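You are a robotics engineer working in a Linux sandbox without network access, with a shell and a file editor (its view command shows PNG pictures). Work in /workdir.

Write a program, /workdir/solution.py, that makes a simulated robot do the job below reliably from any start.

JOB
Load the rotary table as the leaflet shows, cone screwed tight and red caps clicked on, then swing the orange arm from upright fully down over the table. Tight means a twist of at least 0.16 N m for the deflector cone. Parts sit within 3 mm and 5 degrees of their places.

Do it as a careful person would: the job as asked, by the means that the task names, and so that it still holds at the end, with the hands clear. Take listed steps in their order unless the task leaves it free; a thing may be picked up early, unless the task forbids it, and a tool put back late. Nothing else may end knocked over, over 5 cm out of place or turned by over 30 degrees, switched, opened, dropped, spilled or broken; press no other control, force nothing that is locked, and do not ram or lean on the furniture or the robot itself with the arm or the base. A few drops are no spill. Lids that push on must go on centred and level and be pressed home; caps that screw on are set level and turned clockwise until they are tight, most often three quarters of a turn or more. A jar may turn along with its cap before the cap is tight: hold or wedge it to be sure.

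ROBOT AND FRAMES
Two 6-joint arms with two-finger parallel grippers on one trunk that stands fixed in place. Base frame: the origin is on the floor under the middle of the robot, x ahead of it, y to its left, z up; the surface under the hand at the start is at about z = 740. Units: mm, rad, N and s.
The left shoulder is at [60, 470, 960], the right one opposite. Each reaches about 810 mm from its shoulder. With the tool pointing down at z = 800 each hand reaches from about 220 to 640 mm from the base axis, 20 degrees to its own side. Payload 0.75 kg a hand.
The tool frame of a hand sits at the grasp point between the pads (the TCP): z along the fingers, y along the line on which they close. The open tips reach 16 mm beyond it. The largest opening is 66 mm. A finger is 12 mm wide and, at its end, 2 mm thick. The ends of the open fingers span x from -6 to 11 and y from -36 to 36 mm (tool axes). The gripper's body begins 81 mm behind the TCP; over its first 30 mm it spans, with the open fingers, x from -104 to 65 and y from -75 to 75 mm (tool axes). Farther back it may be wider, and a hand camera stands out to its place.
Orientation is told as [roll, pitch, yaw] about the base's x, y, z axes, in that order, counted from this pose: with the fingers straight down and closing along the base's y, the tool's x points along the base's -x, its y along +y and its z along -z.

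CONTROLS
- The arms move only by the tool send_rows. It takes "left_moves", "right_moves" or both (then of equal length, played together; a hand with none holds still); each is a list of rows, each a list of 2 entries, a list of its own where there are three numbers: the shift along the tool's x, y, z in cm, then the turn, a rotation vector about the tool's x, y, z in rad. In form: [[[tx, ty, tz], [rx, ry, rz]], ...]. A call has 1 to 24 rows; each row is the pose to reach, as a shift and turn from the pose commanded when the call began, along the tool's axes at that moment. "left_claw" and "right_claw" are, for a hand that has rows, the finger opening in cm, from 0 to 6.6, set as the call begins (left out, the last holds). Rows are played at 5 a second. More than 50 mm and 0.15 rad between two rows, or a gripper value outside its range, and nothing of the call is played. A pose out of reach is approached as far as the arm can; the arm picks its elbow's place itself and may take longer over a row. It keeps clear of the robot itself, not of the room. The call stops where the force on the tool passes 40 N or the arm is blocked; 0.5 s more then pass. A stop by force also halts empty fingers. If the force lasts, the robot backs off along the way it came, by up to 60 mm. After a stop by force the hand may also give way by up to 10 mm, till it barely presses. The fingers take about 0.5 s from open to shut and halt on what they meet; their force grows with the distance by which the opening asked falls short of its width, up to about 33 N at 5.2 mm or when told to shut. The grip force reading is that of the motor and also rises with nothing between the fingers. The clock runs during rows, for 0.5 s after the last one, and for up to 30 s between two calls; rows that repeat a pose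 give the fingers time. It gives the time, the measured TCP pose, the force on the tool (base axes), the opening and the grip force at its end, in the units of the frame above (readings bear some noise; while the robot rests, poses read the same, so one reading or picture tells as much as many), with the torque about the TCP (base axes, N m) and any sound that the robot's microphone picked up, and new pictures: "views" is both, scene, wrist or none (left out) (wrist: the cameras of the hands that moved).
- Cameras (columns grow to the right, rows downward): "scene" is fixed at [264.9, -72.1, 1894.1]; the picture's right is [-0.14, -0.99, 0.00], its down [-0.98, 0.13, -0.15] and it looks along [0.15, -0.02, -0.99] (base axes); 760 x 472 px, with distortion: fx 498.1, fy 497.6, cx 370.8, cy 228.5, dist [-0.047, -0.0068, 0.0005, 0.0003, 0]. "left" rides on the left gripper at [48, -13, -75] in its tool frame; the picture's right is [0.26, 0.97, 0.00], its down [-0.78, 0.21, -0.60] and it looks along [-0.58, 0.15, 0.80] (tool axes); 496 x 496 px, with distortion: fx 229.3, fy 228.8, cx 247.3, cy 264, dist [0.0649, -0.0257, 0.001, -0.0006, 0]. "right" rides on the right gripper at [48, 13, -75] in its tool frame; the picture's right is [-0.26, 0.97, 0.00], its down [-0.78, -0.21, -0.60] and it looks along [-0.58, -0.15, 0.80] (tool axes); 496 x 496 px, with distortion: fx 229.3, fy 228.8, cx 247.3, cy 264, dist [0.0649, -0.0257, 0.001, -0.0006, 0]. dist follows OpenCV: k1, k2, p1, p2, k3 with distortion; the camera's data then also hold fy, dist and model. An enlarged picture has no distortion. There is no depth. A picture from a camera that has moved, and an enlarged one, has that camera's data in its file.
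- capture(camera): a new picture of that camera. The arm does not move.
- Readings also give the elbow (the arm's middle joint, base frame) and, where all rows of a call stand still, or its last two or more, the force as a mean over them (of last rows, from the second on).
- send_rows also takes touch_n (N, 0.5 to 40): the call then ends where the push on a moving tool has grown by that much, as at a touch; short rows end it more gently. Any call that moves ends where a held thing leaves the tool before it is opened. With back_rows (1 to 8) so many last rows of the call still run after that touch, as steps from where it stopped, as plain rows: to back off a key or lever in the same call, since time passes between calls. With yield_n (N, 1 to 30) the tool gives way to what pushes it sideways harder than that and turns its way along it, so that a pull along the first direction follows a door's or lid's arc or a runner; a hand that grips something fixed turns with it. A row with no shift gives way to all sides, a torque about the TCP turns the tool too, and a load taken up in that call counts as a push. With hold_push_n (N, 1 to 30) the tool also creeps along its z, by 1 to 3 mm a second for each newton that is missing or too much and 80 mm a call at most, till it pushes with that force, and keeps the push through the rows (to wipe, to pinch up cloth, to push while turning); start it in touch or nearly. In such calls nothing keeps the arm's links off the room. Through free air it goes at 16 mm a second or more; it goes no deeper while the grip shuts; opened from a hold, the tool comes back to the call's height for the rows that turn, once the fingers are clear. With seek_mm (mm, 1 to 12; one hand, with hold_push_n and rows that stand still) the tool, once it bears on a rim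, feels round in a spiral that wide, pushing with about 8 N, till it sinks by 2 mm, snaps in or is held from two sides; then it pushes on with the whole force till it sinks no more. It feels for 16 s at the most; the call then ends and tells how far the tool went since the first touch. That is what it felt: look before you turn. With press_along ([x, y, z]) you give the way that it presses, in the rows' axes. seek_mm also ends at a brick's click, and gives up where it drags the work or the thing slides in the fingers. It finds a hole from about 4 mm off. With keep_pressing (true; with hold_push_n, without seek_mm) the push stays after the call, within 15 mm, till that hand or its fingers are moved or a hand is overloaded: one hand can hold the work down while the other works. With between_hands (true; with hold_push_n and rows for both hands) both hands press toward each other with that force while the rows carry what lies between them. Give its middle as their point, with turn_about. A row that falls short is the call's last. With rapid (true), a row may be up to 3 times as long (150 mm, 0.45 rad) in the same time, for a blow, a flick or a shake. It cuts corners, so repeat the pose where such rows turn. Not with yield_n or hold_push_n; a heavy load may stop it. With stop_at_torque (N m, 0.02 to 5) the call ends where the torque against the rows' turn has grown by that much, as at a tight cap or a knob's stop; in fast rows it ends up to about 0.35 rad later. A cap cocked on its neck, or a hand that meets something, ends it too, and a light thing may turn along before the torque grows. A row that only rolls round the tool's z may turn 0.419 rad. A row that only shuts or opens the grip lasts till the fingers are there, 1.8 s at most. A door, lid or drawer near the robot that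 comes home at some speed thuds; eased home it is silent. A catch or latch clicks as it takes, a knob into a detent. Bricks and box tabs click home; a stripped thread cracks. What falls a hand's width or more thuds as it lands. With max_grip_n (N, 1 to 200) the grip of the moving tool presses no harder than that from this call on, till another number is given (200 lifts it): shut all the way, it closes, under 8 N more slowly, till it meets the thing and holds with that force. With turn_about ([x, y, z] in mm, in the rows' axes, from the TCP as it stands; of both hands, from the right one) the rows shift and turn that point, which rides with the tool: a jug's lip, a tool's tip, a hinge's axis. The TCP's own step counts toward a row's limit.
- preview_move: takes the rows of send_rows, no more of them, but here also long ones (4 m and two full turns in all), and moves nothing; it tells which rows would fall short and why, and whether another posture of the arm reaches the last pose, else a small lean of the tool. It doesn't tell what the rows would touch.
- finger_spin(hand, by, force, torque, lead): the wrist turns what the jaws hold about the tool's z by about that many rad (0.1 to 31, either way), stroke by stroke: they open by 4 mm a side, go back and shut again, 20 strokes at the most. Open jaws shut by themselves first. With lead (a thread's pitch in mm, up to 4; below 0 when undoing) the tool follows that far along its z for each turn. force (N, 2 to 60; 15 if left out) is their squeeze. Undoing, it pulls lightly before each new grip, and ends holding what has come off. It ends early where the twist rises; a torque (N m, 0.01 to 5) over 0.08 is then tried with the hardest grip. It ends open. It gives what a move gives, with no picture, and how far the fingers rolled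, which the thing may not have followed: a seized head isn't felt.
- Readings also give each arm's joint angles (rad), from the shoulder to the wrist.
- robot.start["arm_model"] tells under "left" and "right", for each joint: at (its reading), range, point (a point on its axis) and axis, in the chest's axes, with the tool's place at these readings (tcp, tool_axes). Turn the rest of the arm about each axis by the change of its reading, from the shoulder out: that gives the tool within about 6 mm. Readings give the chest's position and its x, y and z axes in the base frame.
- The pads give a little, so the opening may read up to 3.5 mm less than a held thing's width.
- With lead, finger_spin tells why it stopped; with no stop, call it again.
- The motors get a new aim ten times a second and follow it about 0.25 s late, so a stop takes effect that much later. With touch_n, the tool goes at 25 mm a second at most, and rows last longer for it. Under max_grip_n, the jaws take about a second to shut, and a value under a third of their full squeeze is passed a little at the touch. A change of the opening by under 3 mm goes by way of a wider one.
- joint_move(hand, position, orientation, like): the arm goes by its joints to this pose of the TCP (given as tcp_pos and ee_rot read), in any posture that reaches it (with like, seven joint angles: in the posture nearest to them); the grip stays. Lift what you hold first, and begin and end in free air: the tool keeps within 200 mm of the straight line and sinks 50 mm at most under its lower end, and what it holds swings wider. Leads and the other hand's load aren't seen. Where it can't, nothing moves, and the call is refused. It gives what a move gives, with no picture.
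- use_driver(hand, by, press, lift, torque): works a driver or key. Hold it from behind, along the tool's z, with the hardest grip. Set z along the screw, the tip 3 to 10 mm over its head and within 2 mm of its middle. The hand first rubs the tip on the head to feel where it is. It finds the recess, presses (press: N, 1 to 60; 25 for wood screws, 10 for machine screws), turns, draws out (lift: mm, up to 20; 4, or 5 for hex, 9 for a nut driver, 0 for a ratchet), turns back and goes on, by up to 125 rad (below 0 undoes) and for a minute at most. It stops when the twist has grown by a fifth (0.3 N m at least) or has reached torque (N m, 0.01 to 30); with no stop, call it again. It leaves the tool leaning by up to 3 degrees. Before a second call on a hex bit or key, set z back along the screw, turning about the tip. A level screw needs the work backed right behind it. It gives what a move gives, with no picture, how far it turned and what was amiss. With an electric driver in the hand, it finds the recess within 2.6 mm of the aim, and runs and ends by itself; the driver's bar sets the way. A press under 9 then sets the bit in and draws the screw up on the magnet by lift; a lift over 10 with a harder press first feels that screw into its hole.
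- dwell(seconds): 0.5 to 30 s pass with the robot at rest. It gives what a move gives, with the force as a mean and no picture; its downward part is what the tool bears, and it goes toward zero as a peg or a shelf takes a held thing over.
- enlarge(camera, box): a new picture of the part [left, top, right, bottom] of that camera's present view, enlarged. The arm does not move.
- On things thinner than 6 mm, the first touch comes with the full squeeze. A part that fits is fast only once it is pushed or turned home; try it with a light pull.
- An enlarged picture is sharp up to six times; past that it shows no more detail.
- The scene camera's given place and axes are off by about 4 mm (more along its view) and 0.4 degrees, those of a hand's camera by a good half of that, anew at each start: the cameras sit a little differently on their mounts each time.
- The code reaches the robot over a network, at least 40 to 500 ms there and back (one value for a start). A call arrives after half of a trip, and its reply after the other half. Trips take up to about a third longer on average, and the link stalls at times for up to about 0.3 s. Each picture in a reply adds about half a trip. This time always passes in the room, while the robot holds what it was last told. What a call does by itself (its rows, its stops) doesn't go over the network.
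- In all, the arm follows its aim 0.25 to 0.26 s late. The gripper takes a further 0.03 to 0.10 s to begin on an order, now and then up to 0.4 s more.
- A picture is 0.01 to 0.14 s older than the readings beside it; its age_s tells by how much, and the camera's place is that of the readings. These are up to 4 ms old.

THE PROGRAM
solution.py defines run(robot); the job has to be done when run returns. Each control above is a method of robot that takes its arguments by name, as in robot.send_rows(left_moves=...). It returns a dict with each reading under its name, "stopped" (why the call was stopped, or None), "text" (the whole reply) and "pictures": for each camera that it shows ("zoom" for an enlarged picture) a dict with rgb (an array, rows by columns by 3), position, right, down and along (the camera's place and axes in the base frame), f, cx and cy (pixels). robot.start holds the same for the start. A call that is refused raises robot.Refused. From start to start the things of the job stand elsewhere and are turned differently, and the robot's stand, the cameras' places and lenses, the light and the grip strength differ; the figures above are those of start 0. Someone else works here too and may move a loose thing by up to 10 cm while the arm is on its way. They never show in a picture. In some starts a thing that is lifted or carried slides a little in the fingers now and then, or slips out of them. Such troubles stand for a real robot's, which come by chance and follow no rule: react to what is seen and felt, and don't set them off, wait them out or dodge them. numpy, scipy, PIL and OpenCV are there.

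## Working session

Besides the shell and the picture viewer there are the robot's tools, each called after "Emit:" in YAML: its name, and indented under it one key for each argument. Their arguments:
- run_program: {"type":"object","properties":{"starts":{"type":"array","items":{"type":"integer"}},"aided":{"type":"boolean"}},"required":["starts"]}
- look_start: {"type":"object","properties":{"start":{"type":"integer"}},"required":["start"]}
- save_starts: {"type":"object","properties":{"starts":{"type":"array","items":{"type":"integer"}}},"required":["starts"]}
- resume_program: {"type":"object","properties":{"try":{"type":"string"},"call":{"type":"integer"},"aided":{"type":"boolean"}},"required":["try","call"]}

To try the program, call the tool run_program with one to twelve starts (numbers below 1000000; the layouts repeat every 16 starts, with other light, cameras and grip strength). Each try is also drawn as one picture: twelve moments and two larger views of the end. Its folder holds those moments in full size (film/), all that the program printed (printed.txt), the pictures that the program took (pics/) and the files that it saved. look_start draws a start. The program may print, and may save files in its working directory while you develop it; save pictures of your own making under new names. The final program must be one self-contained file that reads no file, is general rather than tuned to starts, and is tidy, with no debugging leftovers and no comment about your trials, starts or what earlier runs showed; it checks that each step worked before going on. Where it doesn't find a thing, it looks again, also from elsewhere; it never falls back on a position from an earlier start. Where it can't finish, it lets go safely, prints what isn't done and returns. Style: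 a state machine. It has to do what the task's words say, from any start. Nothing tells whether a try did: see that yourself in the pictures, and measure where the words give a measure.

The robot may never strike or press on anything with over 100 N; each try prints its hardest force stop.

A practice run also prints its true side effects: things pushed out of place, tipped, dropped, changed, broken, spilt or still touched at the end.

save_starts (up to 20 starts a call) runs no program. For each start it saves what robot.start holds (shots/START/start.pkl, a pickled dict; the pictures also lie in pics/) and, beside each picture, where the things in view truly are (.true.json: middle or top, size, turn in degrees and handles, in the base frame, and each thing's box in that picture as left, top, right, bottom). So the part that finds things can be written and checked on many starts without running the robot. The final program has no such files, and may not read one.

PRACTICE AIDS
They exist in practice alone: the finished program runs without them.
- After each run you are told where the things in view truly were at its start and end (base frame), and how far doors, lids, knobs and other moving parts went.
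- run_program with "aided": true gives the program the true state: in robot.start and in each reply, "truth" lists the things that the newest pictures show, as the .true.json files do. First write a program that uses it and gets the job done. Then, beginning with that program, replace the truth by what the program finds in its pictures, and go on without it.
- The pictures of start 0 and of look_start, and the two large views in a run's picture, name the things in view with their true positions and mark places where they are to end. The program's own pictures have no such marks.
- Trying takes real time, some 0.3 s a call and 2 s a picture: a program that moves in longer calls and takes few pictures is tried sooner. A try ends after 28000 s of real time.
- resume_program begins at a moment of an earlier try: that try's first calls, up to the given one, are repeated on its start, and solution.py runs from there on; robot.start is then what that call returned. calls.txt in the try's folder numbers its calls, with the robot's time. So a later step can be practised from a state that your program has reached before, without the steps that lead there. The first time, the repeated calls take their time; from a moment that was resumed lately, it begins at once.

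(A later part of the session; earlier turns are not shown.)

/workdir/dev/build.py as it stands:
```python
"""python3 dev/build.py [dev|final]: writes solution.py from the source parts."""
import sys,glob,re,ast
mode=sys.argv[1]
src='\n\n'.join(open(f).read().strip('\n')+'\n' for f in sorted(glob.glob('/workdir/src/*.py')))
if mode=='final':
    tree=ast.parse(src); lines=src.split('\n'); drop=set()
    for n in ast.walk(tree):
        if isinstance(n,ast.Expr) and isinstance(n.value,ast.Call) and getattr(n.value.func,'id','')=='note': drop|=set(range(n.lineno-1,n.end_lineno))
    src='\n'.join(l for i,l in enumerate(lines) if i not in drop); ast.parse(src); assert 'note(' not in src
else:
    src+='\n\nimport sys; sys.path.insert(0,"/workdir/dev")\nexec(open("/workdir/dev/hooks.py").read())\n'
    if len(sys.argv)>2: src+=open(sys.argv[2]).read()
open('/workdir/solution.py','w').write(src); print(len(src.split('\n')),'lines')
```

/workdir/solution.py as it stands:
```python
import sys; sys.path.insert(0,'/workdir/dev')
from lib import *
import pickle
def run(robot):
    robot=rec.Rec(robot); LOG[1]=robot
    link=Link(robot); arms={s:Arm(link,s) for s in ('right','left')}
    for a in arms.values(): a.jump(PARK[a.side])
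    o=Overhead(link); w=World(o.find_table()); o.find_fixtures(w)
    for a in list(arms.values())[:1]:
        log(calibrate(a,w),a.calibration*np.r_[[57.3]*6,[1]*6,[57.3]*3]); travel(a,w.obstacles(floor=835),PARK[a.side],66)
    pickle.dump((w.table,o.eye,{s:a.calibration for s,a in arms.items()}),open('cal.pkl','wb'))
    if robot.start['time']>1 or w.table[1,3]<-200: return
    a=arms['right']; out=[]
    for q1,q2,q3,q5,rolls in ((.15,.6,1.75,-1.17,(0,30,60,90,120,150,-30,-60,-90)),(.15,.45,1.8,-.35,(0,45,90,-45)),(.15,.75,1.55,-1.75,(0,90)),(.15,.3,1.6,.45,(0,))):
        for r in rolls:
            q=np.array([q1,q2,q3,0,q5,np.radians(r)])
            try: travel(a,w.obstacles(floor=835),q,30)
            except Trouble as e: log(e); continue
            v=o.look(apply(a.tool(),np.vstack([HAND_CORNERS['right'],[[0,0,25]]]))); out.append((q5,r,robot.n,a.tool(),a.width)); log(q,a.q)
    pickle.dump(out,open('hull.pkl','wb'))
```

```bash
        return effort + max(12 - room, 0) / 2 + 3 * abs(np.cos(lean)) * (k == 0) if room >= LEAST_ROOM else np.inf

    choices = []
    for spin in SPINS:
        first, last = ([(cost(k, spin, lean), lean) for lean in np.arange(-2.0, 2.1, 0.2)] for k in (0, 12))
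        choices += [(a + b + abs(end - begin) + 4 * abs(spin[1, 0]), spin, begin, end)
                    for (a, begin), (b, end) in product(first, last) if a + b < np.inf and abs(end - begin) < 1.7]
    for total, spin, begin, end in sorted(choices, key=lambda choice: choice[0])[:60]:
        leans = np.linspace(begin, end, 13)
        tools = [on_handle(world, angle, spin, lean) for angle, lean in zip(angles, leans)]
        if (all(cost(k, spin, leans[k]) < np.inf for k in range(1, 12))
                and np.abs(np.diff([arm.joints(tool) for tool in tools], axis=0)).max() < 0.5):
            return total, tools
    return None


def lever_outline(eye):
    nozzle = pose(about_y(-np.pi / 2), [0, 0, 140])
    bar = [line([x, y, 25], [x, y, 154], 3.0, weight=0.5) for x, y in product((-11.5, 11.5), repeat=2)
           if (eye[0] * x > 130) != (eye[1] * y > 130)]
    return Edges.join([HANDLE.outline(eye), NOZZLE.outline(apply(inverse(nozzle), eye)).moved(nozzle)] + bar)


def lever_angle(view, world):
    """How far down the lever is in a picture, or None where it does not show."""
    def score(angle):
        return support(view, lever_outline, world.lever(angle), 1.0, view.fingers) or 0.0

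    rough = max(np.radians(np.arange(-3, 94, 0.5)), key=score)
    fit = fit_edges(view, lever_outline, inverse(view.eye) @ world.lever(rough), [0.7, 0.7, 0.7, 0.003, 0.03, 0.003],
                    (6, 4, 3, 2, 2), view.fingers)
    bar = (inverse(world.table) @ view.eye @ fit.placed)[:3, 2]
    note("lever", view, fit, np.degrees([rough, np.arctan2(-bar[0], bar[2])]), score(rough))
    return np.arctan2(-bar[0], bar[2]) if fit.share > 0.25 else None
E
cat > src/90_job.py <<'E'
# ---------------------------------------------------------------- the job

MOST_TROUBLES = 30
MOST_MOVES = 90
AIR_FLOOR = BENCH_Z + 20.0


class Job:
    """The state machine. Each state is a method that returns the next state, or None at the end."""

    def __init__(self, robot):
        self.link = Link(robot)
        self.overhead = Overhead(self.link)
        self.arms = [Arm(self.link, side) for side in ("right", "left")]
        self.world = self.planner = None
        self.arm = None  # the arm that is out of its park
        self.move = None  # what it is about
        self.held = None  # the pose of the part in its tool frame
        self.reach = None  # where it takes or leaves that part
        self.way_out = None  # the tool pose to back off to, while the hand is among things
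        self.slot = None  # where the part is being put
        self.attempts = 0  # at putting it there
        self.sweeps, self.moves, self.troubles = 0, 0, 0
        self.squares = []  # those still to be searched from the hands
        self.tight = False
        self.lever = 0.0

    def step(self, state):
        try:
            return state()
        except Trouble as trouble:
            print(f"{state.__name__}: {trouble}")
            self.troubles += 1
            if state == self.give_up:
                return self.report
            return self.give_up if self.troubles > MOST_TROUBLES else self.recover

    # Helpers

    def use(self, arm):
        """Parks the arm that is out, unless it is this one."""
        if self.arm not in (None, arm):
            travel(self.arm, self.world.obstacles(floor=AIR_FLOOR), PARK[self.arm.side], FULL_OPENING)
        self.arm = arm

    def go(self, arm, q, opening):
        self.use(arm)
        travel(arm, self.world.obstacles(floor=AIR_FLOOR), q, opening)

    def back_off(self):
        if self.way_out is not None:
            way_out, self.way_out = self.way_out, None
            self.arm.move(way_out, 80.0, rest=1)

    def leave(self):
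        """Lets go of the part and backs off."""
        self.arm.let_go(self.reach.opening)
        self.held = None
        self.back_off()

    def cone(self):
        return next((part for part in self.world.parts if part.shape is CONE and part.slot), None)

    # Finding things

    def prepare(self):
        for arm in self.arms:
            arm.jump(PARK[arm.side])
        world = World(self.overhead.find_table())
        self.overhead.find_fixtures(world)
        find_parts(world, self.overhead.areas(world))
        world.mark_border()
        self.world, self.planner = world, Planner(world, [])
        self.squares = search_squares(world, self.overhead.eye[:3, 3])
        return self.calibrate

    def calibrate(self):
        for arm in self.arms[::-1]:
            if arm not in self.planner.arms:
                self.use(arm)
                if calibrate(arm, self.world):
                    self.planner.arms.append(arm)
        if not self.planner.arms:
            raise Trouble("no hand has seen the rotary table")
        return self.choose

    def survey(self):
        """From overhead: forgets the loose parts that are gone and seeks those that are missing."""
        self.use(None)
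        areas = self.overhead.areas(self.world)
        for part in self.world.loose():
            if is_gone(part, [view for view, _, _ in areas], self.world):
                self.world.parts.remove(part)
        find_parts(self.world, areas)
        self.squares = search_squares(self.world, self.overhead.eye[:3, 3])
        self.sweeps += 1
        return self.choose

    def sweep(self):
        """From a hand: searches the next square for the missing parts."""
        middle, points = self.squares.pop(0)
        obstacles = self.world.obstacles(floor=BENCH_Z + 40)
        choices = [(share - np.linalg.norm(arm.tool(q)[:3, 3] - middle) / 800 + 0.1 * (arm is self.arm), arm, q)
                   for arm in self.planner.arms
                   for q, share in islice(viewpoints(arm, points, obstacles, self.world.bulk, self.sweeps), 40)]
        if choices:
            _, arm, q = max(choices, key=lambda choice: choice[0])
            self.go(arm, q, FULL_OPENING)
            view = arm.look(middle + box((-SQUARE - 20, SQUARE + 20), (-SQUARE - 20, SQUARE + 20), (0, 30)).corners)
            find_parts(self.world, [(view, middle, (SQUARE, SQUARE))])
        return self.choose

    def choose(self):
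        self.move = self.slot = None
        if self.cone() and not self.tight:
            return self.screw
        if not self.world.open_slots():
            return self.inspect
        if self.world.missing() and self.squares:
            return self.sweep
        self.moves += 1
        self.move = self.planner.next_move() if self.moves <= MOST_MOVES else None
        if not self.move:
            self.world.refuted.clear()
            self.planner.settled.clear()
            self.troubles += MOST_TROUBLES // 3
            raise Trouble("none of the parts that are due can be found and taken")
        return self.approach

    # Moving a part

    def approach(self):
        """Goes over the part and looks at it closely."""
        move, world = self.move, self.world
        self.go(move.arm, move.pick.hover, move.pick.opening)
        part, seen = move.part, locate(move.arm, world, move.part)
        if seen is None:
            print(f"approach: the {part.shape.name} is not where it was seen")
            self.planner.setbacks.append(move.grip)
            world.parts.remove(part)
            world.refuted += [part] * (part.score < SURE_SCORE)
            return self.survey
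        world.replace(part, seen)
        tool = aligned(move.pick.tool, part.placed, seen.placed, part.shape.middle)
        change = np.linalg.norm(apply(tool, PINCH) - apply(move.pick.tool, PINCH)) + 20 * gap(tool, move.pick.tool)[1]
        if move.arm.joints(tool) is None or change > 8:
            return self.choose
        room = room_along(move.arm, world.around(seen, seen.placed), tool, move.pick.away, move.pick.opening, -9)
        if change > 1.5 and room < min(move.pick.room, LEAST_ROOM) - 1:
            return self.choose
        move.part, self.reach = seen, Reach(move.arm, tool, move.pick.away, move.pick.opening, room, move.pick.cost)
        return self.pick

    def pick(self):
        arm, part, reach = self.arm, self.move.part, self.reach
        self.way_out, self.attempts = shifted(reach.tool, reach.away), 0
        close_on(arm, reach.tool, reach.away, self.move.grip.width)
        self.held = pinched(part.shape, inverse(arm.tool()) @ part.placed)
        self.back_off()
        return self.carry

    def carry(self):
        arm, part, width = self.arm, self.move.part, self.move.grip.width
        slots = [slot for slot in self.world.open_slots() if slot.shape is part.shape] if self.move.slot.guide else [self.move.slot]
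        place = self.planner.best_place(arm, part, self.held, width, slots if self.attempts < len(DITHER) else [])
        if not place:
            self.planner.setbacks.append(self.move.grip)
            return self.put_back
        _, slot, reach = place
        if slot not in slots:
            self.planner.setbacks.append(self.move.grip)
        self.slot = None
        travel(arm, self.world.obstacles(part, floor=AIR_FLOOR), reach.hover, width, part.shape.hull.moved(self.held))
        self.slot, self.reach = slot, reach
        return self.aim

    def aim(self):
        """Looks at the part in the fingers, and at its slot, and sets the aim by both."""
        arm, shape, slot, reach = self.arm, self.move.part.shape, self.slot, self.reach
        if not holds(arm, self.move.grip.width):
            raise Trouble(f"the {shape.name} has left the fingers")
        region = spread_out(apply(arm.tool() @ self.held, shape.cloud[::3]), 10.0)
        view = arm.look(np.vstack([region, apply(slot.guide.placed, circle(30))]) if slot.guide else region, 3.0)
        before, seen = self.held, in_hand(view, shape, self.held)
        self.held = before if seen is None else seen
        offset = table_offset(view, self.world, slot, Part(shape, view.tool @ self.held)) if slot.guide else 0
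        tool = aligned(reach.tool, reach.tool @ self.held, shifted(slot.placed, offset + DITHER[self.attempts % len(DITHER)]))
        distance, angle = gap(tool, reach.tool)
        if angle > 0.12 or distance > 9 or arm.joints(tool) is None:
            self.moves += 1
            return self.carry if self.moves <= MOST_MOVES else self.give_up
        self.reach = Reach(arm, tool, reach.away, reach.opening, reach.room, reach.cost)
        return self.place

    def place(self):
        arm, slot, reach = self.arm, self.slot, self.reach
        self.way_out = shifted(reach.tool, reach.away)
        self.attempts += 1
        if not slot.guide:
            set_down(arm, reach.tool, self.held)
        elif not insert(arm, slot, reach.tool, self.held):
            print(f"place: the {slot.shape.name} did not go home")
            self.back_off()
            return self.aim if self.attempts < len(DITHER) else self.carry
        self.leave()
        return self.check

    def put_back(self):
        """Returns a part for which there is no place to where it came from."""
        part = self.move.part
        self.slot, self.reach = Slot(part.shape, part.placed), self.move.pick
        travel(self.arm, self.world.obstacles(part, floor=AIR_FLOOR), self.reach.hover, self.arm.width, part.shape.hull.moved(self.held))
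        return self.place

    def check(self):
        """Looks at the part that was let go. One that is not home counts as loose."""
        slot, part = self.slot, Part(self.slot.shape, self.slot.placed, SURE_SCORE)
        self.world.replace(self.move.part, part)
        self.move.part, self.slot = part, None
        if slot.shape is CAP and slot.guide and "snap" in self.link.heard:
            part.slot = slot
            return self.choose
        seen = on_slot(self.arm, self.world, part, slot) if slot.guide else None
        if seen and slot.shape is not CAP and abs(seen.placed[2, 3] - slot.placed[2, 3]) < 2.5:
            part.slot = slot
            return self.choose
        seen = seen or locate(self.arm, self.world, part)
        if slot.guide or not seen:
            print(f"check: the {slot.shape.name} is not where it was put")
        if not seen:
            self.world.parts.remove(part)
            return self.survey
        self.world.replace(part, seen)
        return self.choose

    # The cone and the lever

    def screw(self):
        cone, table = self.cone(), self.world.table
        height = cone.placed[2, 3] - DISC_Z
        tools = [(wound_back(arm, table, height + PICK_RISE), arm) for arm in self.planner.arms if wound_back(arm, table, HUB_TOP) is not None]
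        hover, arm = next((found for found in tools if found[0] is not None), (None, None))
        if arm is None:
            raise Trouble("no arm reaches over the cone")
        self.go(arm, arm.joints(hover), SCREW_OPENING)
        self.way_out = hover
        tighten(arm, table, height)
        self.way_out = pose(arm.tool()[:3, :3], hover[:3, 3])
        self.back_off()
        seen = on_slot(arm, self.world, cone, cone.slot)
        if seen is None or seen.placed[2, 3] > DISC_Z + HUB_TOP + 2:
            raise Trouble("the cone is not screwed down")
        cone.placed, self.tight = table @ pose(None, HUB_TOP * UP), True
        return self.choose

    def inspect(self):
        """From overhead: sees that the rotary table is still loaded."""
        self.use(None)
        view = self.overhead.look(apply(self.world.table, circle(135)))
        for part in self.world.parts:
            note("inspect", part.shape.name, is_gone(part, [view], self.world))
        return self.swing

    def swing(self):
        plans = [(*plan, arm) for arm in self.planner.arms if (plan := plan_swing(arm, self.world, self.lever))]
        if not plans:
            raise Trouble("no arm can swing the orange arm")
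        _, tools, arm = min(plans, key=lambda plan: plan[0])
        ways_out = [shifted(tool, -60 * tool[:3, 2]) for tool in tools]
        self.go(arm, arm.joints(ways_out[0]), LEVER_OPENING)
        self.way_out = ways_out[0]
        close_on(arm, tools[0], -tools[0][:3, 2], 2 * HANDLE.radius, 18.0)
        stopped = arm.follow([arm.joints(tool) for tool in tools[1:]], 60.0, rest=2)
        note("swung", stopped, arm.read("force"), arm.width, apply(inverse(self.world.lever(np.pi / 2)) @ arm.tool(), PINCH))
        self.way_out = shifted(arm.tool(), -60 * arm.tool()[:3, 2])
        arm.let_go(LEVER_OPENING)
        self.back_off()
        return self.gauge

    def gauge(self):
        """Measures how far down the lever is, from the hand or else from overhead."""
        angle = lever_angle(self.arm.look(), self.world)
        self.world.clouds["lever"] = np.vstack([apply(self.world.lever(a), LEVER_CLOUD)
                                                for a in (np.linspace(0, np.pi / 2, 9) if angle is None else [angle])])
        if angle is None:
            self.use(None)
            angle = lever_angle(self.overhead.look(self.world.clouds["lever"]), self.world)
        if angle is None:
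            raise Trouble("the orange arm is not to be seen")
        self.lever, self.world.clouds["lever"] = angle, apply(self.world.lever(angle), LEVER_CLOUD)
        if angle < LEVER_DOWN:
            raise Trouble("the orange arm is not fully down")
        return self.finish

    # Ways to end, or to go on after trouble

    def recover(self):
        if self.world is None:
            return self.prepare
        if self.move:
            self.planner.setbacks.append(self.move.grip)
        if self.held is not None and not holds(self.arm, self.move.grip.width):
            self.held = None
        if self.held is None and self.arm and self.arm.opening == 0:
            self.arm.let_go(max(self.arm.width + 10, self.reach.opening if self.move else 0))
        self.back_off()
        if self.held is not None:
            self.attempts += 1
            return self.carry
        if not self.planner.arms:
            return self.calibrate
        return self.check if self.slot else self.survey if self.world.open_slots() else self.choose

    def give_up(self):
        """Sets down what is held, lets go and draws back."""
        if self.world and self.held is not None and holds(self.arm, self.move.grip.width):
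            self.back_off()
            self.attempts = len(DITHER)
            state = self.carry
            while self.held is not None and state != self.give_up:
                state = state()
        if self.arm:
            self.arm.let_go(self.arm.width + 10)
            self.back_off()
        return self.finish

    def finish(self):
        self.troubles = MOST_TROUBLES if self.lever < LEVER_DOWN else self.troubles
        try:
            self.use(None)
        except Trouble as trouble:
            print(f"finish: {trouble}")
        return self.report

    def report(self):
        placed = [part.shape for part in self.world.parts if part.slot] if self.world else []
        undone = [f"{count - placed.count(shape)} of {count} {shape.name} not in place"
                  for shape, count in NEEDED.items() if placed.count(shape) < count]
        undone += ["cone not screwed tight"] * (not self.tight) + ["orange arm not swung down"] * (not self.lever >= LEVER_DOWN)
        print("Not done: " + "; ".join(undone) if undone else "The table is loaded and the orange arm is down.")


def run(robot):
    job = Job(robot)
    state = job.prepare
    while state:
        state = job.step(state)
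E
cat >> src/47_finding.py <<'E'


def is_gone(part, views, world):
    """Whether the picture that has a part most in its middle should show it and does not."""
    view = min(views, key=lambda view: np.abs(view.pixels(apply(inverse(view.eye), part.middle)) / view.size - 0.5).max())
    hulls = [hull.moved(inverse(view.eye)) for hull in world.bulk + world.solids(part) if hull.hides(view.eye[:3, 3], part.cloud).any()]
    if support(view, part.shape.outline, part.placed, 0.5, hulls) is None:
        return False
    starts = [part.placed @ pose(about_z(phase)) for phase in part.shape.phases]
    score = max(refine(view, part.shape, placed, at_rest(placed), hulls).score for placed in starts)
    note("there", part.shape.name, part.middle, score, has_colour(view, part.shape, part.placed, hulls))
    return score < 0.7 * LEAST_SCORE
E
cat > dev/hooks.py <<'E'
# Dev only: logging, overlays and snapshots. Executed inside the program's namespace.
import pickle as _pk, os as _os, time as _tm, io as _io, traceback as _tb, glob as _gl
import rec as _rec
np.set_printoptions(precision=2,suppress=True,linewidth=200)
_S={'f':None,'rec':None,'job':None,'t0':_tm.time()}
_G=globals()
def log(*a):
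    if _S['f'] is None: print(*a); return
    j=_S['job']; a=[round(float(x),2) if isinstance(x,(float,np.floating)) else x for x in a]
    _S['f'].write('[%d %.0f] '%(_S['rec'].n,j.link.readings.get('time',0) if j else 0)+' '.join(map(str,a))+'\n'); _S['f'].flush()
def overlay(view,items,name=None):
    im=np.ascontiguousarray(view.rgb.astype(np.uint8)[:,:,::-1])
    for outline,placed,hulls,c in items:
        e,px,n=in_picture(view,outline(inverse(placed)[:3,3]),placed,hulls)
        for p in px: cv2.circle(im,(int(p[0]*16),int(p[1]*16)),9,c,-1,cv2.LINE_AA,4)
    if name and _S['f']:
        _os.makedirs('ov',exist_ok=True); cv2.imwrite('ov/%04d_%s.jpg'%(_S['rec'].n,name.replace(' ','')),im,[1,88])
    _S['im']=im
    return im
def _rig(p):
    j=_S['job']; return p-j.world.table[:3,3] if j and j.world else p
def note(kind,*a):
    if kind=='sight':
        side,view,fit,table,good=a; E=inverse(table)@view.eye@fit.placed
        log('sight',side,'share %.2f n %d'%(fit.share,fit.count),good,'err',E[:3,3],np.degrees(rotvec(E[:3,:3])))
    elif kind in ('locate','askew','in hand','on slot'):
        view,old,new,hulls=a; d=new.middle-old.middle
        if kind=='in hand': d=view.tool[:3,:3].T@d
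        log('  '+kind,old.shape.name,'score %.2f'%new.score,'at',_rig(new.middle).round(1),'moved',d,'turn %.1f'%np.degrees(np.arccos(min(1,old.placed[:3,2]@new.placed[:3,2]))),'tilt %.1f'%np.degrees(new.tilt),'zoom %.1f'%(view.focal[0]/229))
        overlay(view,[(new.shape.outline,inverse(view.eye)@new.placed,hulls,(0,255,0))],kind)
    elif kind=='offset':
        view,edges,fit,hulls,offset=a; log('  offset',offset,'share %.2f n %d'%(fit.share,fit.count))
        overlay(view,[(lambda e:edges,fit.placed,hulls,(255,0,255))],kind)
    elif kind=='lever':
        view,fit,angles,score=a; log('  lever',angles,'share %.2f'%fit.share,score); overlay(view,[(lever_outline,fit.placed,view.fingers,(0,255,0))],kind)
    else: log('  '+kind,*a)
def _named():
    d={('shape',s.name):s for s in (ARBOR,CAP,CONE,SMALL_GEAR,LARGE_GEAR,SOCKET,HUB)}
    d.update({('fix',f.name):f for f in FIXTURES}); d.update({('grip',s.name,i):g for s in GRIPS for i,g in enumerate(GRIPS[s])}); return d
def _make(name): return object.__new__(_G[name])
def dump(obj,path):
    ids={id(v):k for k,v in _named().items()}; seen={}
    class P(_pk.Pickler):
        def persistent_id(s,o):
            if o is _make: return ('make',)
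            if isinstance(o,_rec.Rec): return ('robot',)
            return ids.get(id(o))
        def reducer_override(s,o):
            t=type(o)
            if not isinstance(o,type) and _G.get(t.__name__) is t and t.__module__==Job.__module__:
                d=dict(o.__dict__)
                if t is View: d.update(rgb=None,free=None,layers={})
                if t is Link: d['readings']={k:v for k,v in o.readings.items() if k!='pictures'}
                return _make,(t.__name__,),d
            return NotImplemented
    with open(path,'wb') as f: P(f,4).dump(obj)
def undump(path,robot=None):
    named=_named()
    class U(_pk.Unpickler):
        def persistent_load(s,k): return _make if k==('make',) else robot if k==('robot',) else named[k]
    return U(open(path,'rb')).load()
RESUME=None
def run(robot):
    robot=_S['rec']=_rec.Rec(robot); _S['f']=open('log.txt','a'); _os.makedirs('snap',exist_ok=True)
    _G['print']=lambda *a:(log('!!',*a),sys.stdout.write(' '.join(map(str,a))[:110]+'\n'))
    if RESUME: job,name=undump(RESUME,robot); job.link.readings=dict(robot.start); state=getattr(job,name)
    else: job=Job(robot); state=job.prepare
    _S['job']=job; k=0
    while state:
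        k+=1; dump((job,state.__name__),'snap/%04d_%03d_%s.pkl'%(robot.n,k,state.__name__)); m=job.move; t=_tm.process_time()
        extra=''
        if state==job.approach: extra='%s %s at %s tilt %.0f -> %s cost %.1f room %.1f lean %.2f%s'%(m.arm.side,m.part.shape.name,_rig(m.part.middle).round(),np.degrees(m.part.tilt),('slot' if m.slot.guide else 'STOP')+str(_rig(m.slot.placed[:3,3]).round()),m.cost,m.pick.room,np.arctan2(*(-m.grip.held[[0,2],2])),'' if m.grip in GRIPS[m.part.shape] else ' TIGHT')
        log(state.__name__.upper(),extra); was=state
        try: state=job.step(state)
        except Exception: log(_tb.format_exc()); sys.stdout.write(_tb.format_exc()[-600:]); break
        if _tm.process_time()-t>4: log('  cpu %.0f'%(_tm.process_time()-t))
        if was.__name__ in ('prepare','survey','sweep') and job.world: log('  missing',[s.name for s in job.world.missing()],'low',[(p.shape.name,round(float(p.score),2),_rig(p.middle).round().tolist()) for p in sorted(job.world.loose(),key=lambda p:p.score)[:3]])
        if _os.path.exists('/workdir/STOP'): break
    log('real time %.0f'%(_tm.time()-_S['t0']))
E
cat > dev/lib.py <<'E'
"""Dev: loads all source parts and the hooks into one namespace."""
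import glob, sys
sys.path.insert(0,'/workdir/dev')
for _f in sorted(glob.glob('/workdir/src/*.py'))+['/workdir/dev/hooks.py']:
    exec(compile(open(_f).read(), _f, 'exec'))
import rec, lib as _lib
def rpose(r,side): return pose(Rotation.from_euler('xyz',r[side+'_ee_rot']).as_matrix()@DOWN, r[side+'_tcp_pos'])
def rq(r,side): return np.delete(r[side+'_joint angles'],2)*JOINT_SIGN[side]
class Replay:
    """Offline robot: answers picture calls with the next recorded picture."""
    class Refused(Exception): pass
    def __init__(s,d,n): s.d=d; s.R=rec.load(d); s.n=n
    def __getattr__(s,name):
        def call(**kw):
            while True:
                s.n+=1; e=s.R[s.n]
                if e[1]==name or {e[1],name}=={'capture','enlarge'}: break
            r=dict(e[3]); r['pictures']={c:rec.pic(s.d,e,c) for c in r['pictures']}
            if r['pictures']: p=list(r['pictures'].values())[0]; r['pictures']={k:p for k in ('zoom','left','right','scene')}
            return r
        return call
def snap(d,n,name=''):
    f=sorted(glob.glob('%s/snap/%04d_*%s.pkl'%(d,n,name)))[-1]; job,state=undump(f,Replay(d,n)); _lib._S['job']=job; return job
E
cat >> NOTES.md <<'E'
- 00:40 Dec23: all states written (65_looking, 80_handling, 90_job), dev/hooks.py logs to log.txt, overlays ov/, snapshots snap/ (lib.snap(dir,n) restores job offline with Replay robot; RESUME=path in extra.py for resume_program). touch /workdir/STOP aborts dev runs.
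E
export OMP_NUM_THREADS=1 OPENBLAS_NUM_THREADS=1; cat > dev/t20.py <<'E'
from plan import *
for s in (0,1,2,8,13):
    w,arms=mkworld(s); t=time.time(); sq=search_squares(w,np.array([265,-72,1894.])); print(s,len(sq),[((m-w.table[:3,3])[:2].round().tolist(),len(p)) for m,p in sq[:9]],time.time()-t)
    w.parts=[Part(x.shape,x.placed) for st in w.steps for x in st]
    for a in arms:
        t=time.time(); p=plan_swing(a,w,0.); print('  ',a.side,[wound_back(a,w.table,h) is not None for h in (12,63)],p and (round(p[0],1),a.joints(p[1][0]),a.joints(p[1][-1]),p[1][0][:3,2],p[1][-1][:3,2]),'%.1f'%(time.time()-t))
E
cd dev; python3 t20.py
```

```text
0 46 [([170.0, 0.0], 26), ([290.0, 0.0], 26), ([50.0, -120.0], 11), ([290.0, 480.0], 6), ([-55.0, -55.0], 12), ([-55.0, 55.0], 12), ([55.0, -55.0], 12), ([55.0, 55.0], 12), ([50.0, 120.0], 75)] 0.37631773948669434
   right [True, True] (np.float64(5.9), array([ 0.67,  0.5 ,  1.31,  1.54, -0.65, -1.4 ]), array([ 0.97,  0.54,  2.04,  1.12, -1.14, -0.5 ]), array([ 0.99,  0.  , -0.17]), array([ 0.99,  0.  , -0.15])) 1.2
   left [False, False] None 0.2
1 48 [([170.0, 0.0], 28), ([290.0, -120.0], 26), ([50.0, -120.0], 13), ([170.0, -120.0], 7), ([-55.0, -55.0], 12), ([-55.0, 55.0], 12), ([55.0, -55.0], 12), ([55.0, 55.0], 12), ([-70.0, -120.0], 80)] 0.3492701053619385
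   right [True, True] (np.float64(5.6), array([ 0.43,  0.12,  1.89,  1.07, -0.49, -0.93]), array([ 0.78,  0.33,  2.6 ,  0.82, -1.27, -0.16]), array([ 0.99,  0.  , -0.17]), array([ 0.99,  0.  , -0.15])) 1.3
   left [False, False] None 0.1
2 48 [([170.0, 0.0], 29), ([290.0, 0.0], 12), ([50.0, -120.0], 11), ([290.0, -120.0], 10), ([-55.0, -55.0], 12), ([-55.0, 55.0], 12), ([55.0, -55.0], 12), ([55.0, 55.0], 12), ([50.0, 120.0], 75)] 0.23091793060302734
   right [True, True] (np.float64(5.6), array([ 0.63,  0.25,  1.7 ,  1.33, -0.64, -1.16]), array([ 1.  ,  0.42,  2.35,  1.09, -1.23, -0.34]), array([ 0.99,  0.  , -0.17]), array([ 0.99,  0.  , -0.15])) 0.9
   left [False, False] None 0.1
8 45 [([170.0, -0.0], 25), ([290.0, 480.0], 20), ([290.0, -0.0], 18), ([50.0, -120.0], 7), ([-55.0, -55.0], 12), ([-55.0, 55.0], 12), ([55.0, -55.0], 12), ([55.0, 55.0], 12), ([50.0, 120.0], 75)] 0.37282752990722656
   right [True, True] (np.float64(6.2), array([ 0.83,  0.47,  1.36,  1.56, -0.81, -1.38]), array([ 1.18,  0.58,  1.97,  1.33, -1.23, -0.59]), array([ 0.99, -0.  , -0.17]), array([ 0.99, -0.  , -0.15])) 1.1
   left [False, False] None 0.3
13 48 [([170.0, -0.0], 25), ([290.0, -0.0], 18), ([50.0, -120.0], 7), ([-55.0, -55.0], 12), ([-55.0, 55.0], 12), ([55.0, -55.0], 12), ([55.0, 55.0], 12), ([50.0, 120.0], 75), ([-70.0, -120.0], 81)] 0.23009157180786133
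   right [True, True] (np.float64(6.2), array([ 0.82,  0.46,  1.38,  1.55, -0.81, -1.36]), array([ 1.18,  0.57,  1.98,  1.32, -1.23, -0.58]), array([ 0.99, -0.  , -0.17]), array([ 0.99, -0.  , -0.15])) 0.7
   left [False, False] None 0.2
```

```bash
cd /workdir; sed -i 's| + 3 \* abs(np.cos(lean)) \* (k == 0) if room| + 2 * abs(tool[2, 2] + 0.45) if room|' src/80_handling.py; export OMP_NUM_THREADS=1 OPENBLAS_NUM_THREADS=1; cd dev; python3 t20.py | grep right; cd ..; python3 dev/build.py dev
```

```text
   right [True, True] (np.float64(5.8), array([ 0.63,  0.58,  0.93, -0.7 ,  0.87,  0.87]), array([ 0.91,  0.38,  1.96, -1.56,  0.74,  2.14]), array([ 0.84,  0.  , -0.54]), array([ 0.85,  0.  , -0.52])) 1.2
   right [True, True] (np.float64(5.6), array([ 0.35,  0.31,  1.16, -0.22,  1.11,  0.39]), array([ 0.57, -0.02,  2.29, -0.81,  0.45,  1.23]), array([ 0.56,  0.  , -0.83]), array([ 0.58,  0.  , -0.81])) 1.7
   right [True, True] (np.float64(5.4), array([ 0.56,  0.35,  1.19, -0.49,  0.94,  0.71]), array([ 0.86,  0.15,  2.19, -1.29,  0.62,  1.9 ]), array([ 0.72,  0.  , -0.7 ]), array([ 0.73,  0.  , -0.68])) 1.3
   right [True, True] (np.float64(5.4), array([ 0.79,  0.51,  1.05, -0.83,  0.94, -2.07]), array([ 1.12,  0.42,  1.91, -1.41,  0.89, -1.  ]), array([ 0.84, -0.  , -0.54]), array([ 0.85, -0.  , -0.52])) 1.0
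   right [True, True] (np.float64(5.4), array([ 0.78,  0.5 ,  1.08, -0.83,  0.93, -2.07]), array([ 1.12,  0.41,  1.93, -1.42,  0.89, -0.99]), array([ 0.84, -0.  , -0.54]), array([ 0.85, -0.  , -0.52])) 0.7
2486 lines
```

Emit:
run_program:
  starts: [2]

```text
start 2: the program ran to its end; ended at 919 s after 559 calls; force stops 0; side effects: none; picture: runs/017_start2/film.png
truly, at the start (base frame, mm): arbor middle [523.0, 127.0, 772.0], turned 3.0 degrees; large gear middle [576.0, -523.0, 748.0], turned -15.0 degrees; arbor middle [349.0, -72.0, 768.0], turned 42.0 degrees; small gear middle [305.0, -655.0, 748.0], turned 120.0 degrees; arbor middle [285.0, -21.0, 768.0], turned 174.0 degrees; large gear middle [312.0, -354.0, 748.0], turned 127.0 degrees; arbor middle [287.0, 141.0, 768.0], turned 131.0 degrees; small gear middle [289.0, -269.0, 748.0], turned 128.0 degrees; arbor middle [647.0, -127.0, 768.0], turned 10.0 degrees; large gear middle [546.0, -408.0, 748.0], turned -133.0 degrees; arbor middle [558.0, 197.0, 768.0], turned -142.0 degrees; small gear middle [455.0, -611.0, 752.0], turned 57.0 degrees; mask cap middle [528.0, 32.0, 754.0], turned -124.0 degrees; mask cap middle [672.0, 87.0, 750.0], turned 137.0 degrees; mask cap middle [636.0, 174.0, 750.0], turned -54.0 degrees; mask cap middle [421.0, 145.0, 750.0], turned 124.0 degrees
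truly, at the end (base frame, mm): arbor middle [455.0, -142.0, 817.0], turned 44.0 degrees; large gear middle [388.0, -181.0, 822.0], turned 35.0 degrees; arbor middle [387.0, -259.0, 817.0], turned 11.0 degrees; small gear middle [522.0, -259.0, 822.0], turned 30.0 degrees; large gear middle [523.0, -181.0, 822.0], turned -22.0 degrees; arbor middle [523.0, -259.0, 817.0], turned 144.0 degrees; small gear middle [455.0, -142.0, 822.0], turned 118.0 degrees; large gear middle [455.0, -298.0, 822.0], turned -113.0 degrees; small gear middle [387.0, -259.0, 822.0], turned 162.0 degrees; mask cap middle [523.0, -259.0, 841.0], turned -60.0 degrees; mask cap middle [523.0, -181.0, 841.0], turned 124.0 degrees; mask cap middle [455.0, -142.0, 841.0], turned 172.0 degrees; mask cap middle [388.0, -181.0, 841.0], turned -163.0 degrees; mask cap middle [455.0, -298.0, 841.0], turned -49.0 degrees; mask cap middle [387.0, -259.0, 841.0], turned 47.0 degrees; deflector cone middle [455.0, -220.0, 817.0], turned 65.0 degrees
place: the arbor did not go home
place: the arbor did not go home
place: the arbor did not go home
place: the arbor did not go home
place: the arbor did not go home
place: the cap did not go home
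place: the cap did not go home
place: the cap did not go home
place: the cap did not go home
place: the cap did not go home
place: the cap did not go home
place: the cap did not go home
place: the cap did not go home
The table is loaded and the orange arm is down.
```

View /workdir/runs/017_start2/film.png

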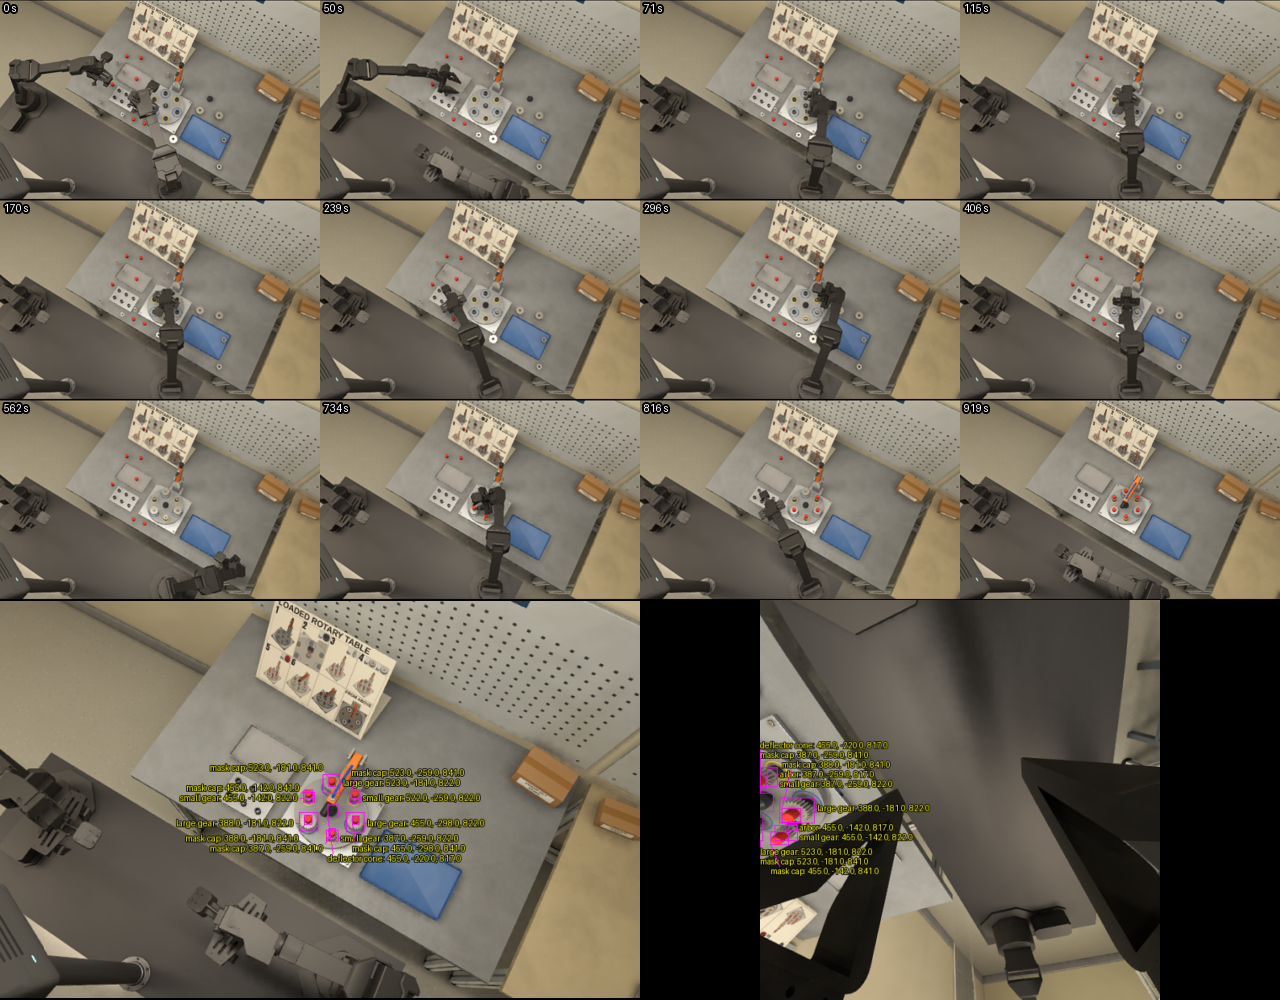

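```bash
cd /workdir; wc runs/017_start2/log.txt; head -170 runs/017_start2/log.txt | cut -c1-170
```

```text
  520  5175 27578 runs/017_start2/log.txt
[0 0] PREPARE 
[4 3]   fixture leaflet 0.48 [287.82 252.93 -47.97] -3.29
[4 3]   fixture blue tray 0.57 [ -31.78 -291.88  -48.05] 0.12
[5 3]   fixture rack 0.57 [-75.49 250.2  -48.22] -0.05
[6 3]   fixture steel tray 0.44 [ 66.05 268.17 -47.88] -2.08
[17 3]   cpu 14
[17 3]   missing [] low [('arbor', 0.3, [102.0, 416.0, -20.0]), ('arbor', 0.34, [68.0, 347.0, -15.0]), ('arbor', 0.38, [192.0, 93.0, -20.0])]
[17 3] CALIBRATE 
[20 28] sight left share 0.80 n 265 True err [5.8  7.59 0.71] [ 2.03 -1.85 -0.99]
[22 32] sight left share 0.81 n 270 True err [-2.57  1.86 -6.66] [ 1.65  0.78 -0.  ]
[24 37] sight left share 0.88 n 328 True err [1.65 1.14 1.12] [-0.19 -0.03  0.37]
[26 41] sight left share 0.95 n 359 True err [ 0.68 -2.01  1.08] [-0.08  0.18 -0.1 ]
[28 46] sight left share 0.94 n 311 True err [ 1.83  1.53 -1.12] [-0.14 -0.03 -0.04]
[30 50] sight left share 0.91 n 292 True err [ 0.16 -1.    0.68] [-0.19  0.02 -0.11]
[33 60] sight right share 0.88 n 362 True err [8.56 3.94 1.74] [-2.99 -3.22  2.23]
[35 66] sight right share 0.86 n 232 True err [-5.05 13.32  1.35] [-0.62 -0.77  1.46]
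[37 71] sight right share 0.89 n 413 True err [-1.2  -0.14 -0.36] [-0.37  0.25  0.11]
[39 76] sight right share 0.89 n 354 True err [-0.3   0.25  0.11] [0.04 0.09 0.01]
[41 79] sight right share 0.93 n 239 True err [-0.05  0.43  0.04] [ 0.12  0.16 -0.04]
[43 82] sight right share 0.89 n 408 True err [ 0.   -0.43  0.07] [-0.24  0.    0.03]
[43 82]   cpu 14
[43 82] CHOOSE 
[43 82] APPROACH right cone at [ 191. -208.  -31.] tilt 0 -> slot[ 0.  0. 15.] cost 1.2 room 15.4 lean 0.30
[45 88]   locate cone score 0.35 at [ 192.  -207.   -31.8] moved [ 0.99  0.71 -0.71] turn 0.5 tilt 0.7 zoom 3.8
[45 88] PICK 
[48 92]   at [-2.15  1.14 -1.29]
[50 95] CARRY 
[51 99] AIM 
[52 99]   in hand cone score 0.46 at [-1.  -0.  71.9] moved [-0.46  0.02 -1.2 ] turn 1.1 tilt 1.0 zoom 2.5
[52 99]   offset [-0.03  0.3  -0.03] share 0.56 n 124
[52 99] PLACE 
[53 101]   rise [-0.05 -1.47 13.92] [-1.7, -0.2, -1.3] 35.4
[55 104]   rise [0.57 0.54 0.97] [1.2, 1.1, 0.2] 35.4
[57 106]   rise [0.93 0.77 0.35] [1.6, 0.5, 8.4] 35.4
[60 110] CHECK 
[61 110]   offset [-0.1   0.39 -0.24] share 0.89 n 47
[61 110]   on slot cone score 0.46 at [ 0.   0.5 32.3] moved [0.15 0.1  0.31] turn 0.7 tilt 0.7 zoom 3.6
[61 110] CHOOSE 
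[61 110] SCREW 
[66 120]   at [ 1.61 -0.36  2.56]
[69 130]   twist 0.08 0.09 False [ 452.8  -228.97  827.21] [-6.7, -4.3, 8.8]
[70 135]   twist 2.6 0.03 False [ 455.86 -225.36  826.39] [-0.1, -0.9, 3.5]
[76 144]   at [ 0.14 -0.6  -0.36]
[79 153]   twist 0.09 0.01 False [ 455.28 -227.19  821.62] [0.6, 2.0, 3.1]
[80 159]   twist 2.6 0.04 False [ 454.67 -228.11  820.97] [-1.9, -1.1, 2.9]
[86 168]   at [-1.19 -1.02 -1.25]
[89 176]   twist 0.1 0.02 False [ 455.39 -227.49  820.15] [2.1, 1.6, 6.0]
[90 181]   twist 2.6 0.03 False [ 454.59 -228.18  819.66] [-0.9, -0.4, 4.6]
[96 190]   at [-0.61 -0.06  0.12]
[99 198]   twist 0.09 0.04 False [ 455.63 -227.4   819.01] [4.8, 1.1, 3.0]
[100 200]   twist 0.7 -0.22 True [ 455.72 -227.9   819.2 ] [0.7, 1.4, -3.8]
[101 201]   twist 0.7 0.14 False [ 455.9  -227.72  819.07] [2.5, 2.4, 1.2]
[102 202]   twist 0.72 0.31 False [ 455.81 -227.81  819.08] [3.3, 1.9, 2.2]
[103 203]   twist 0.76 0.33 False [ 455.79 -227.83  819.06] [-0.1, -0.8, 1.4]
[107 207]   offset [0.06 0.25 0.05] share 0.96 n 14
[107 207]   on slot cone score 0.35 at [ 0.1  0.2 29.5] moved [ 0.12  0.24 -2.74] turn 0.1 tilt 0.1 zoom 4.4
[107 207] CHOOSE 
[107 207] APPROACH right arbor at [-170.  199.  -19.] tilt 0 -> slot[  0. -78.   1.] cost 0.2 room 21.9 lean -0.00
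[110 212]   locate arbor score 0.40 at [-170.6  199.2  -19.2] moved [-0.51  0.55  0.33] turn 0.4 tilt 0.3 zoom 5.0
[110 212] PICK 
[112 215]   at [ 0.3  -0.68  0.18]
[114 218] CARRY 
[115 223] AIM 
[116 223]   in hand arbor score 0.35 at [ -0.6 -78.5  69.4] moved [-0.23  0.3   0.06] turn 0.7 tilt 0.4 zoom 3.0
[116 223]   offset [0.14 0.27 0.01] share 0.80 n 169
[116 223] PLACE 
[118 226]   rise [-0.05  0.02 10.79] [0.3, 0.0, 1.5] 10.7
[120 229]   rise [ 0.02  0.12 -0.39] [4.0, -0.2, 9.3] 10.7
[123 233] CHECK 
[124 233]   offset [0.08 0.22 0.  ] share 0.82 n 149
[124 233]   on slot arbor score 0.41 at [ -0.1 -77.9  29.2] moved [-0.22 -0.11 -0.32] turn 0.1 tilt 0.1 zoom 4.4
[124 233] CHOOSE 
[124 233] APPROACH right arbor at [-106.  148.  -19.] tilt 0 -> slot[-68. -39.   1.] cost 0.6 room 19.8 lean -0.00
[126 236]   locate arbor score 0.45 at [-106.5  148.6  -19.5] moved [-0.25  0.49  0.04] turn 0.4 tilt 0.3 zoom 5.0
[126 236] PICK 
[128 239]   at [-0.19 -1.14 -0.63]
[130 243] CARRY 
[131 245] AIM 
[132 245]   in hand arbor score 0.34 at [-68.1 -40.3  67.5] moved [-0.19  0.16 -0.02] turn 0.2 tilt 0.4 zoom 3.0
[132 245]   offset [-0.08  0.09 -0.35] share 0.70 n 147
[132 245] PLACE 
[133 247]   rise [-0.54  0.7  26.29] [1.0, 0.8, 0.5] 10.6
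[135 249]   rise [ 0.68  0.57 10.39] [-0.2, 0.1, 1.7] 10.6
[137 252]   rise [ 0.16  0.07 -0.06] [2.8, 0.0, 6.9] 10.6
[140 256] CHECK 
[141 256]   offset [ 0.12  0.1  -0.89] share 0.64 n 92
[141 256]   on slot arbor score 0.40 at [-67.8 -39.2  29. ] moved [-0.43 -0.23  0.34] turn 0.2 tilt 0.2 zoom 4.5
[141 256] CHOOSE 
[141 256] APPROACH right arbor at [-169.  361.  -20.] tilt 0 -> slot[ 68. -39.   1.] cost 3.0 room 19.8 lean 0.55
[143 260]   locate arbor score 0.38 at [-169.8  361.4  -18.6] moved [-1.18  0.65  0.89] turn 0.5 tilt 0.4 zoom 3.7
[143 260] PICK 
[145 263]   at [ 1.07 -0.49  0.05]
[147 266] CARRY 
[148 271] AIM 
[149 271]   in hand arbor score 0.41 at [ 67.5 -40.5  69.1] moved [-0.31  0.32 -0.19] turn 0.6 tilt 0.7 zoom 2.0
[149 271]   offset [-0.34  0.81 -0.25] share 0.62 n 191
[149 271] PLACE 
[150 273]   rise [ 0.97  1.   26.31] [1.0, -0.4, 0.2] 10.9
[151 274]   rise [-1.79 -0.36 18.83] [3.0, 0.5, -0.1] 10.9
[152 275]   rise [ 1.03  0.24 15.74] [-5.8, -2.7, 4.3] 10.9
[152 275] !! place: the arbor did not go home
[153 276] AIM 
[154 276]   in hand arbor score 0.41 at [ 66.2 -38.   68.8] moved [ 0.02 -0.01  0.01] turn 0.0 tilt 0.2 zoom 2.0
[154 276]   offset [-0.32  0.62 -0.4 ] share 0.62 n 197
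[154 276] PLACE 
[155 278]   rise [ 0.47 -0.86 25.38] [-0.5, -0.9, 0.7] 10.9
[156 279]   rise [-0.62  0.68 22.16] [-0.4, -0.1, 0.9] 10.9
[158 281]   rise [-0.24  0.38 15.49] [-1.0, -1.4, 8.9] 10.9
[158 281] !! place: the arbor did not go home
[159 282] AIM 
[160 282]   in hand arbor score 0.40 at [ 66.8 -39.6  69. ] moved [-0.03  0.    0.06] turn 0.1 tilt 0.2 zoom 2.0
[160 282]   offset [-0.29  0.73 -0.39] share 0.61 n 191
[160 282] PLACE 
[161 284]   rise [ 0.19 -1.45 27.36] [0.3, -0.9, 0.6] 10.9
[162 285]   rise [ 0.84  0.17 22.18] [1.4, 0.2, 0.6] 10.9
[163 286]   rise [-0.13  0.76 19.22] [0.5, -0.9, 0.0] 10.9
[164 287]   rise [ 1.51  2.45 17.5 ] [-1.6, -0.8, 9.1] 10.9
[164 287] !! place: the arbor did not go home
[165 288] AIM 
[166 288]   in hand arbor score 0.42 at [ 65.7 -38.6  69.2] moved [-0.   -0.02 -0.02] turn 0.0 tilt 0.3 zoom 2.0
[166 288]   offset [-0.33  0.58 -0.46] share 0.62 n 196
[166 288] PLACE 
[167 289]   rise [-0.54  1.14 26.95] [-0.5, 0.1, 1.3] 10.9
[168 290]   rise [ 1.78 -0.27 21.41] [-3.5, -0.9, -0.3] 10.9
[169 291]   rise [-0.26 -1.2  19.78] [0.3, 0.4, 0.2] 10.9
[170 293]   rise [ 0.78  1.32 11.65] [1.9, 0.4, 1.0] 10.9
[172 295]   rise [1.38 0.9  0.46] [3.9, 2.0, 14.1] 10.9
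[175 299] CHECK 
[176 299]   offset [-0.26  0.8  -0.58] share 0.70 n 124
[176 299]   on slot arbor score 0.42 at [ 67.3 -38.7  29.2] moved [ 0.02 -0.55  0.3 ] turn 0.3 tilt 0.3 zoom 2.7
[176 299] CHOOSE 
[176 299] APPROACH left arbor at [ 68. 347. -15.] tilt 0 -> slot[-0. 78.  1.] cost 5.8 room 9.5 lean 0.85
[179 308]   locate arbor score 0.47 at [ 67.1 349.3 -16.9] moved [-0.46  2.49 -1.41] turn 0.3 tilt 0.1 zoom 2.9
[179 308] PICK 
[181 312]   at [-0.85  0.8  -0.74]
[183 315] CARRY 
[184 318] AIM 
[185 318]   in hand arbor score 0.33 at [ 2.2 78.5 69.3] moved [0.3  0.04 0.4 ] turn 0.2 tilt 0.4 zoom 1.8
[185 318]   offset [-0.31  0.67 -0.5 ] share 0.66 n 231
[185 318] PLACE 
[187 322]   rise [-0.43  0.14  9.66] [0.4, 0.1, 1.2] 10.7
[189 324]   rise [-0.72  0.54 -0.3 ] [2.8, -3.6, 8.1] 10.7
[192 328] CHECK 
[193 328]   offset [-0.25  0.66 -0.71] share 0.66 n 161
[193 328]   on slot arbor score 0.33 at [-0.5 78.9 28.5] moved [-0.19  0.19 -0.33] turn 0.3 tilt 0.3 zoom 2.7
[193 328] CHOOSE 
[193 328] APPROACH left arbor at [102. 416. -20.] tilt 0 -> slot[-68.  39.   1.] cost 6.4 room 28.8 lean 0.85
[195 333]   locate arbor score 0.44 at [101.4 417.7 -20. ] moved [-1.11  1.27 -0.5 ] turn 0.2 tilt 0.3 zoom 2.9
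[195 333] PICK 
[198 338]   at [-1.1   1.06 -2.34]
[200 341] CARRY 
[201 347] AIM 
[202 347]   in hand arbor score 0.33 at [-68.8  39.9  69.6] moved [0.62 0.09 0.64] turn 0.3 tilt 0.2 zoom 1.8
[202 347]   offset [-0.25  0.38  0.24] share 0.72 n 297
[202 347] PLACE 
[203 348]   rise [ 0.34  1.72 23.81] [0.0, 0.6, 1.1] 10.3
[204 349]   rise [-1.09 -0.22 21.65] [-0.4, 1.6, 0.9] 10.3
[205 350]   rise [ 0.48  0.75 17.34] [-1.9, 5.8, 0.2] 10.3
[206 352]   rise [ 0.45 -0.75 14.88] [-3.6, 6.1, 4.2] 10.3
[206 352] !! place: the arbor did not go home
[207 353] AIM 
[208 353]   in hand arbor score 0.33 at [-68.8  40.   69.5] moved [-0.08  0.03  0.13] turn 0.6 tilt 0.3 zoom 1.8
[208 353]   offset [-0.16  0.38 -0.  ] share 0.72 n 297
[208 353] PLACE 
[209 354]   rise [ 3.45  0.24 26.26] [-2.5, 7.1, 0.6] 10.3
[210 355]   rise [-0.36  1.53 20.52] [-2.9, 6.6, 0.3] 10.3
[211 356]   rise [ 0.46 -1.23 22.59] [-2.4, 4.2, 0.4] 10.3
[212 358]   rise [-0.84 -1.21 15.52] [-1.2, 1.1, 6.4] 10.3
[212 358] !! place: the arbor did not go home
[213 359] AIM 
```

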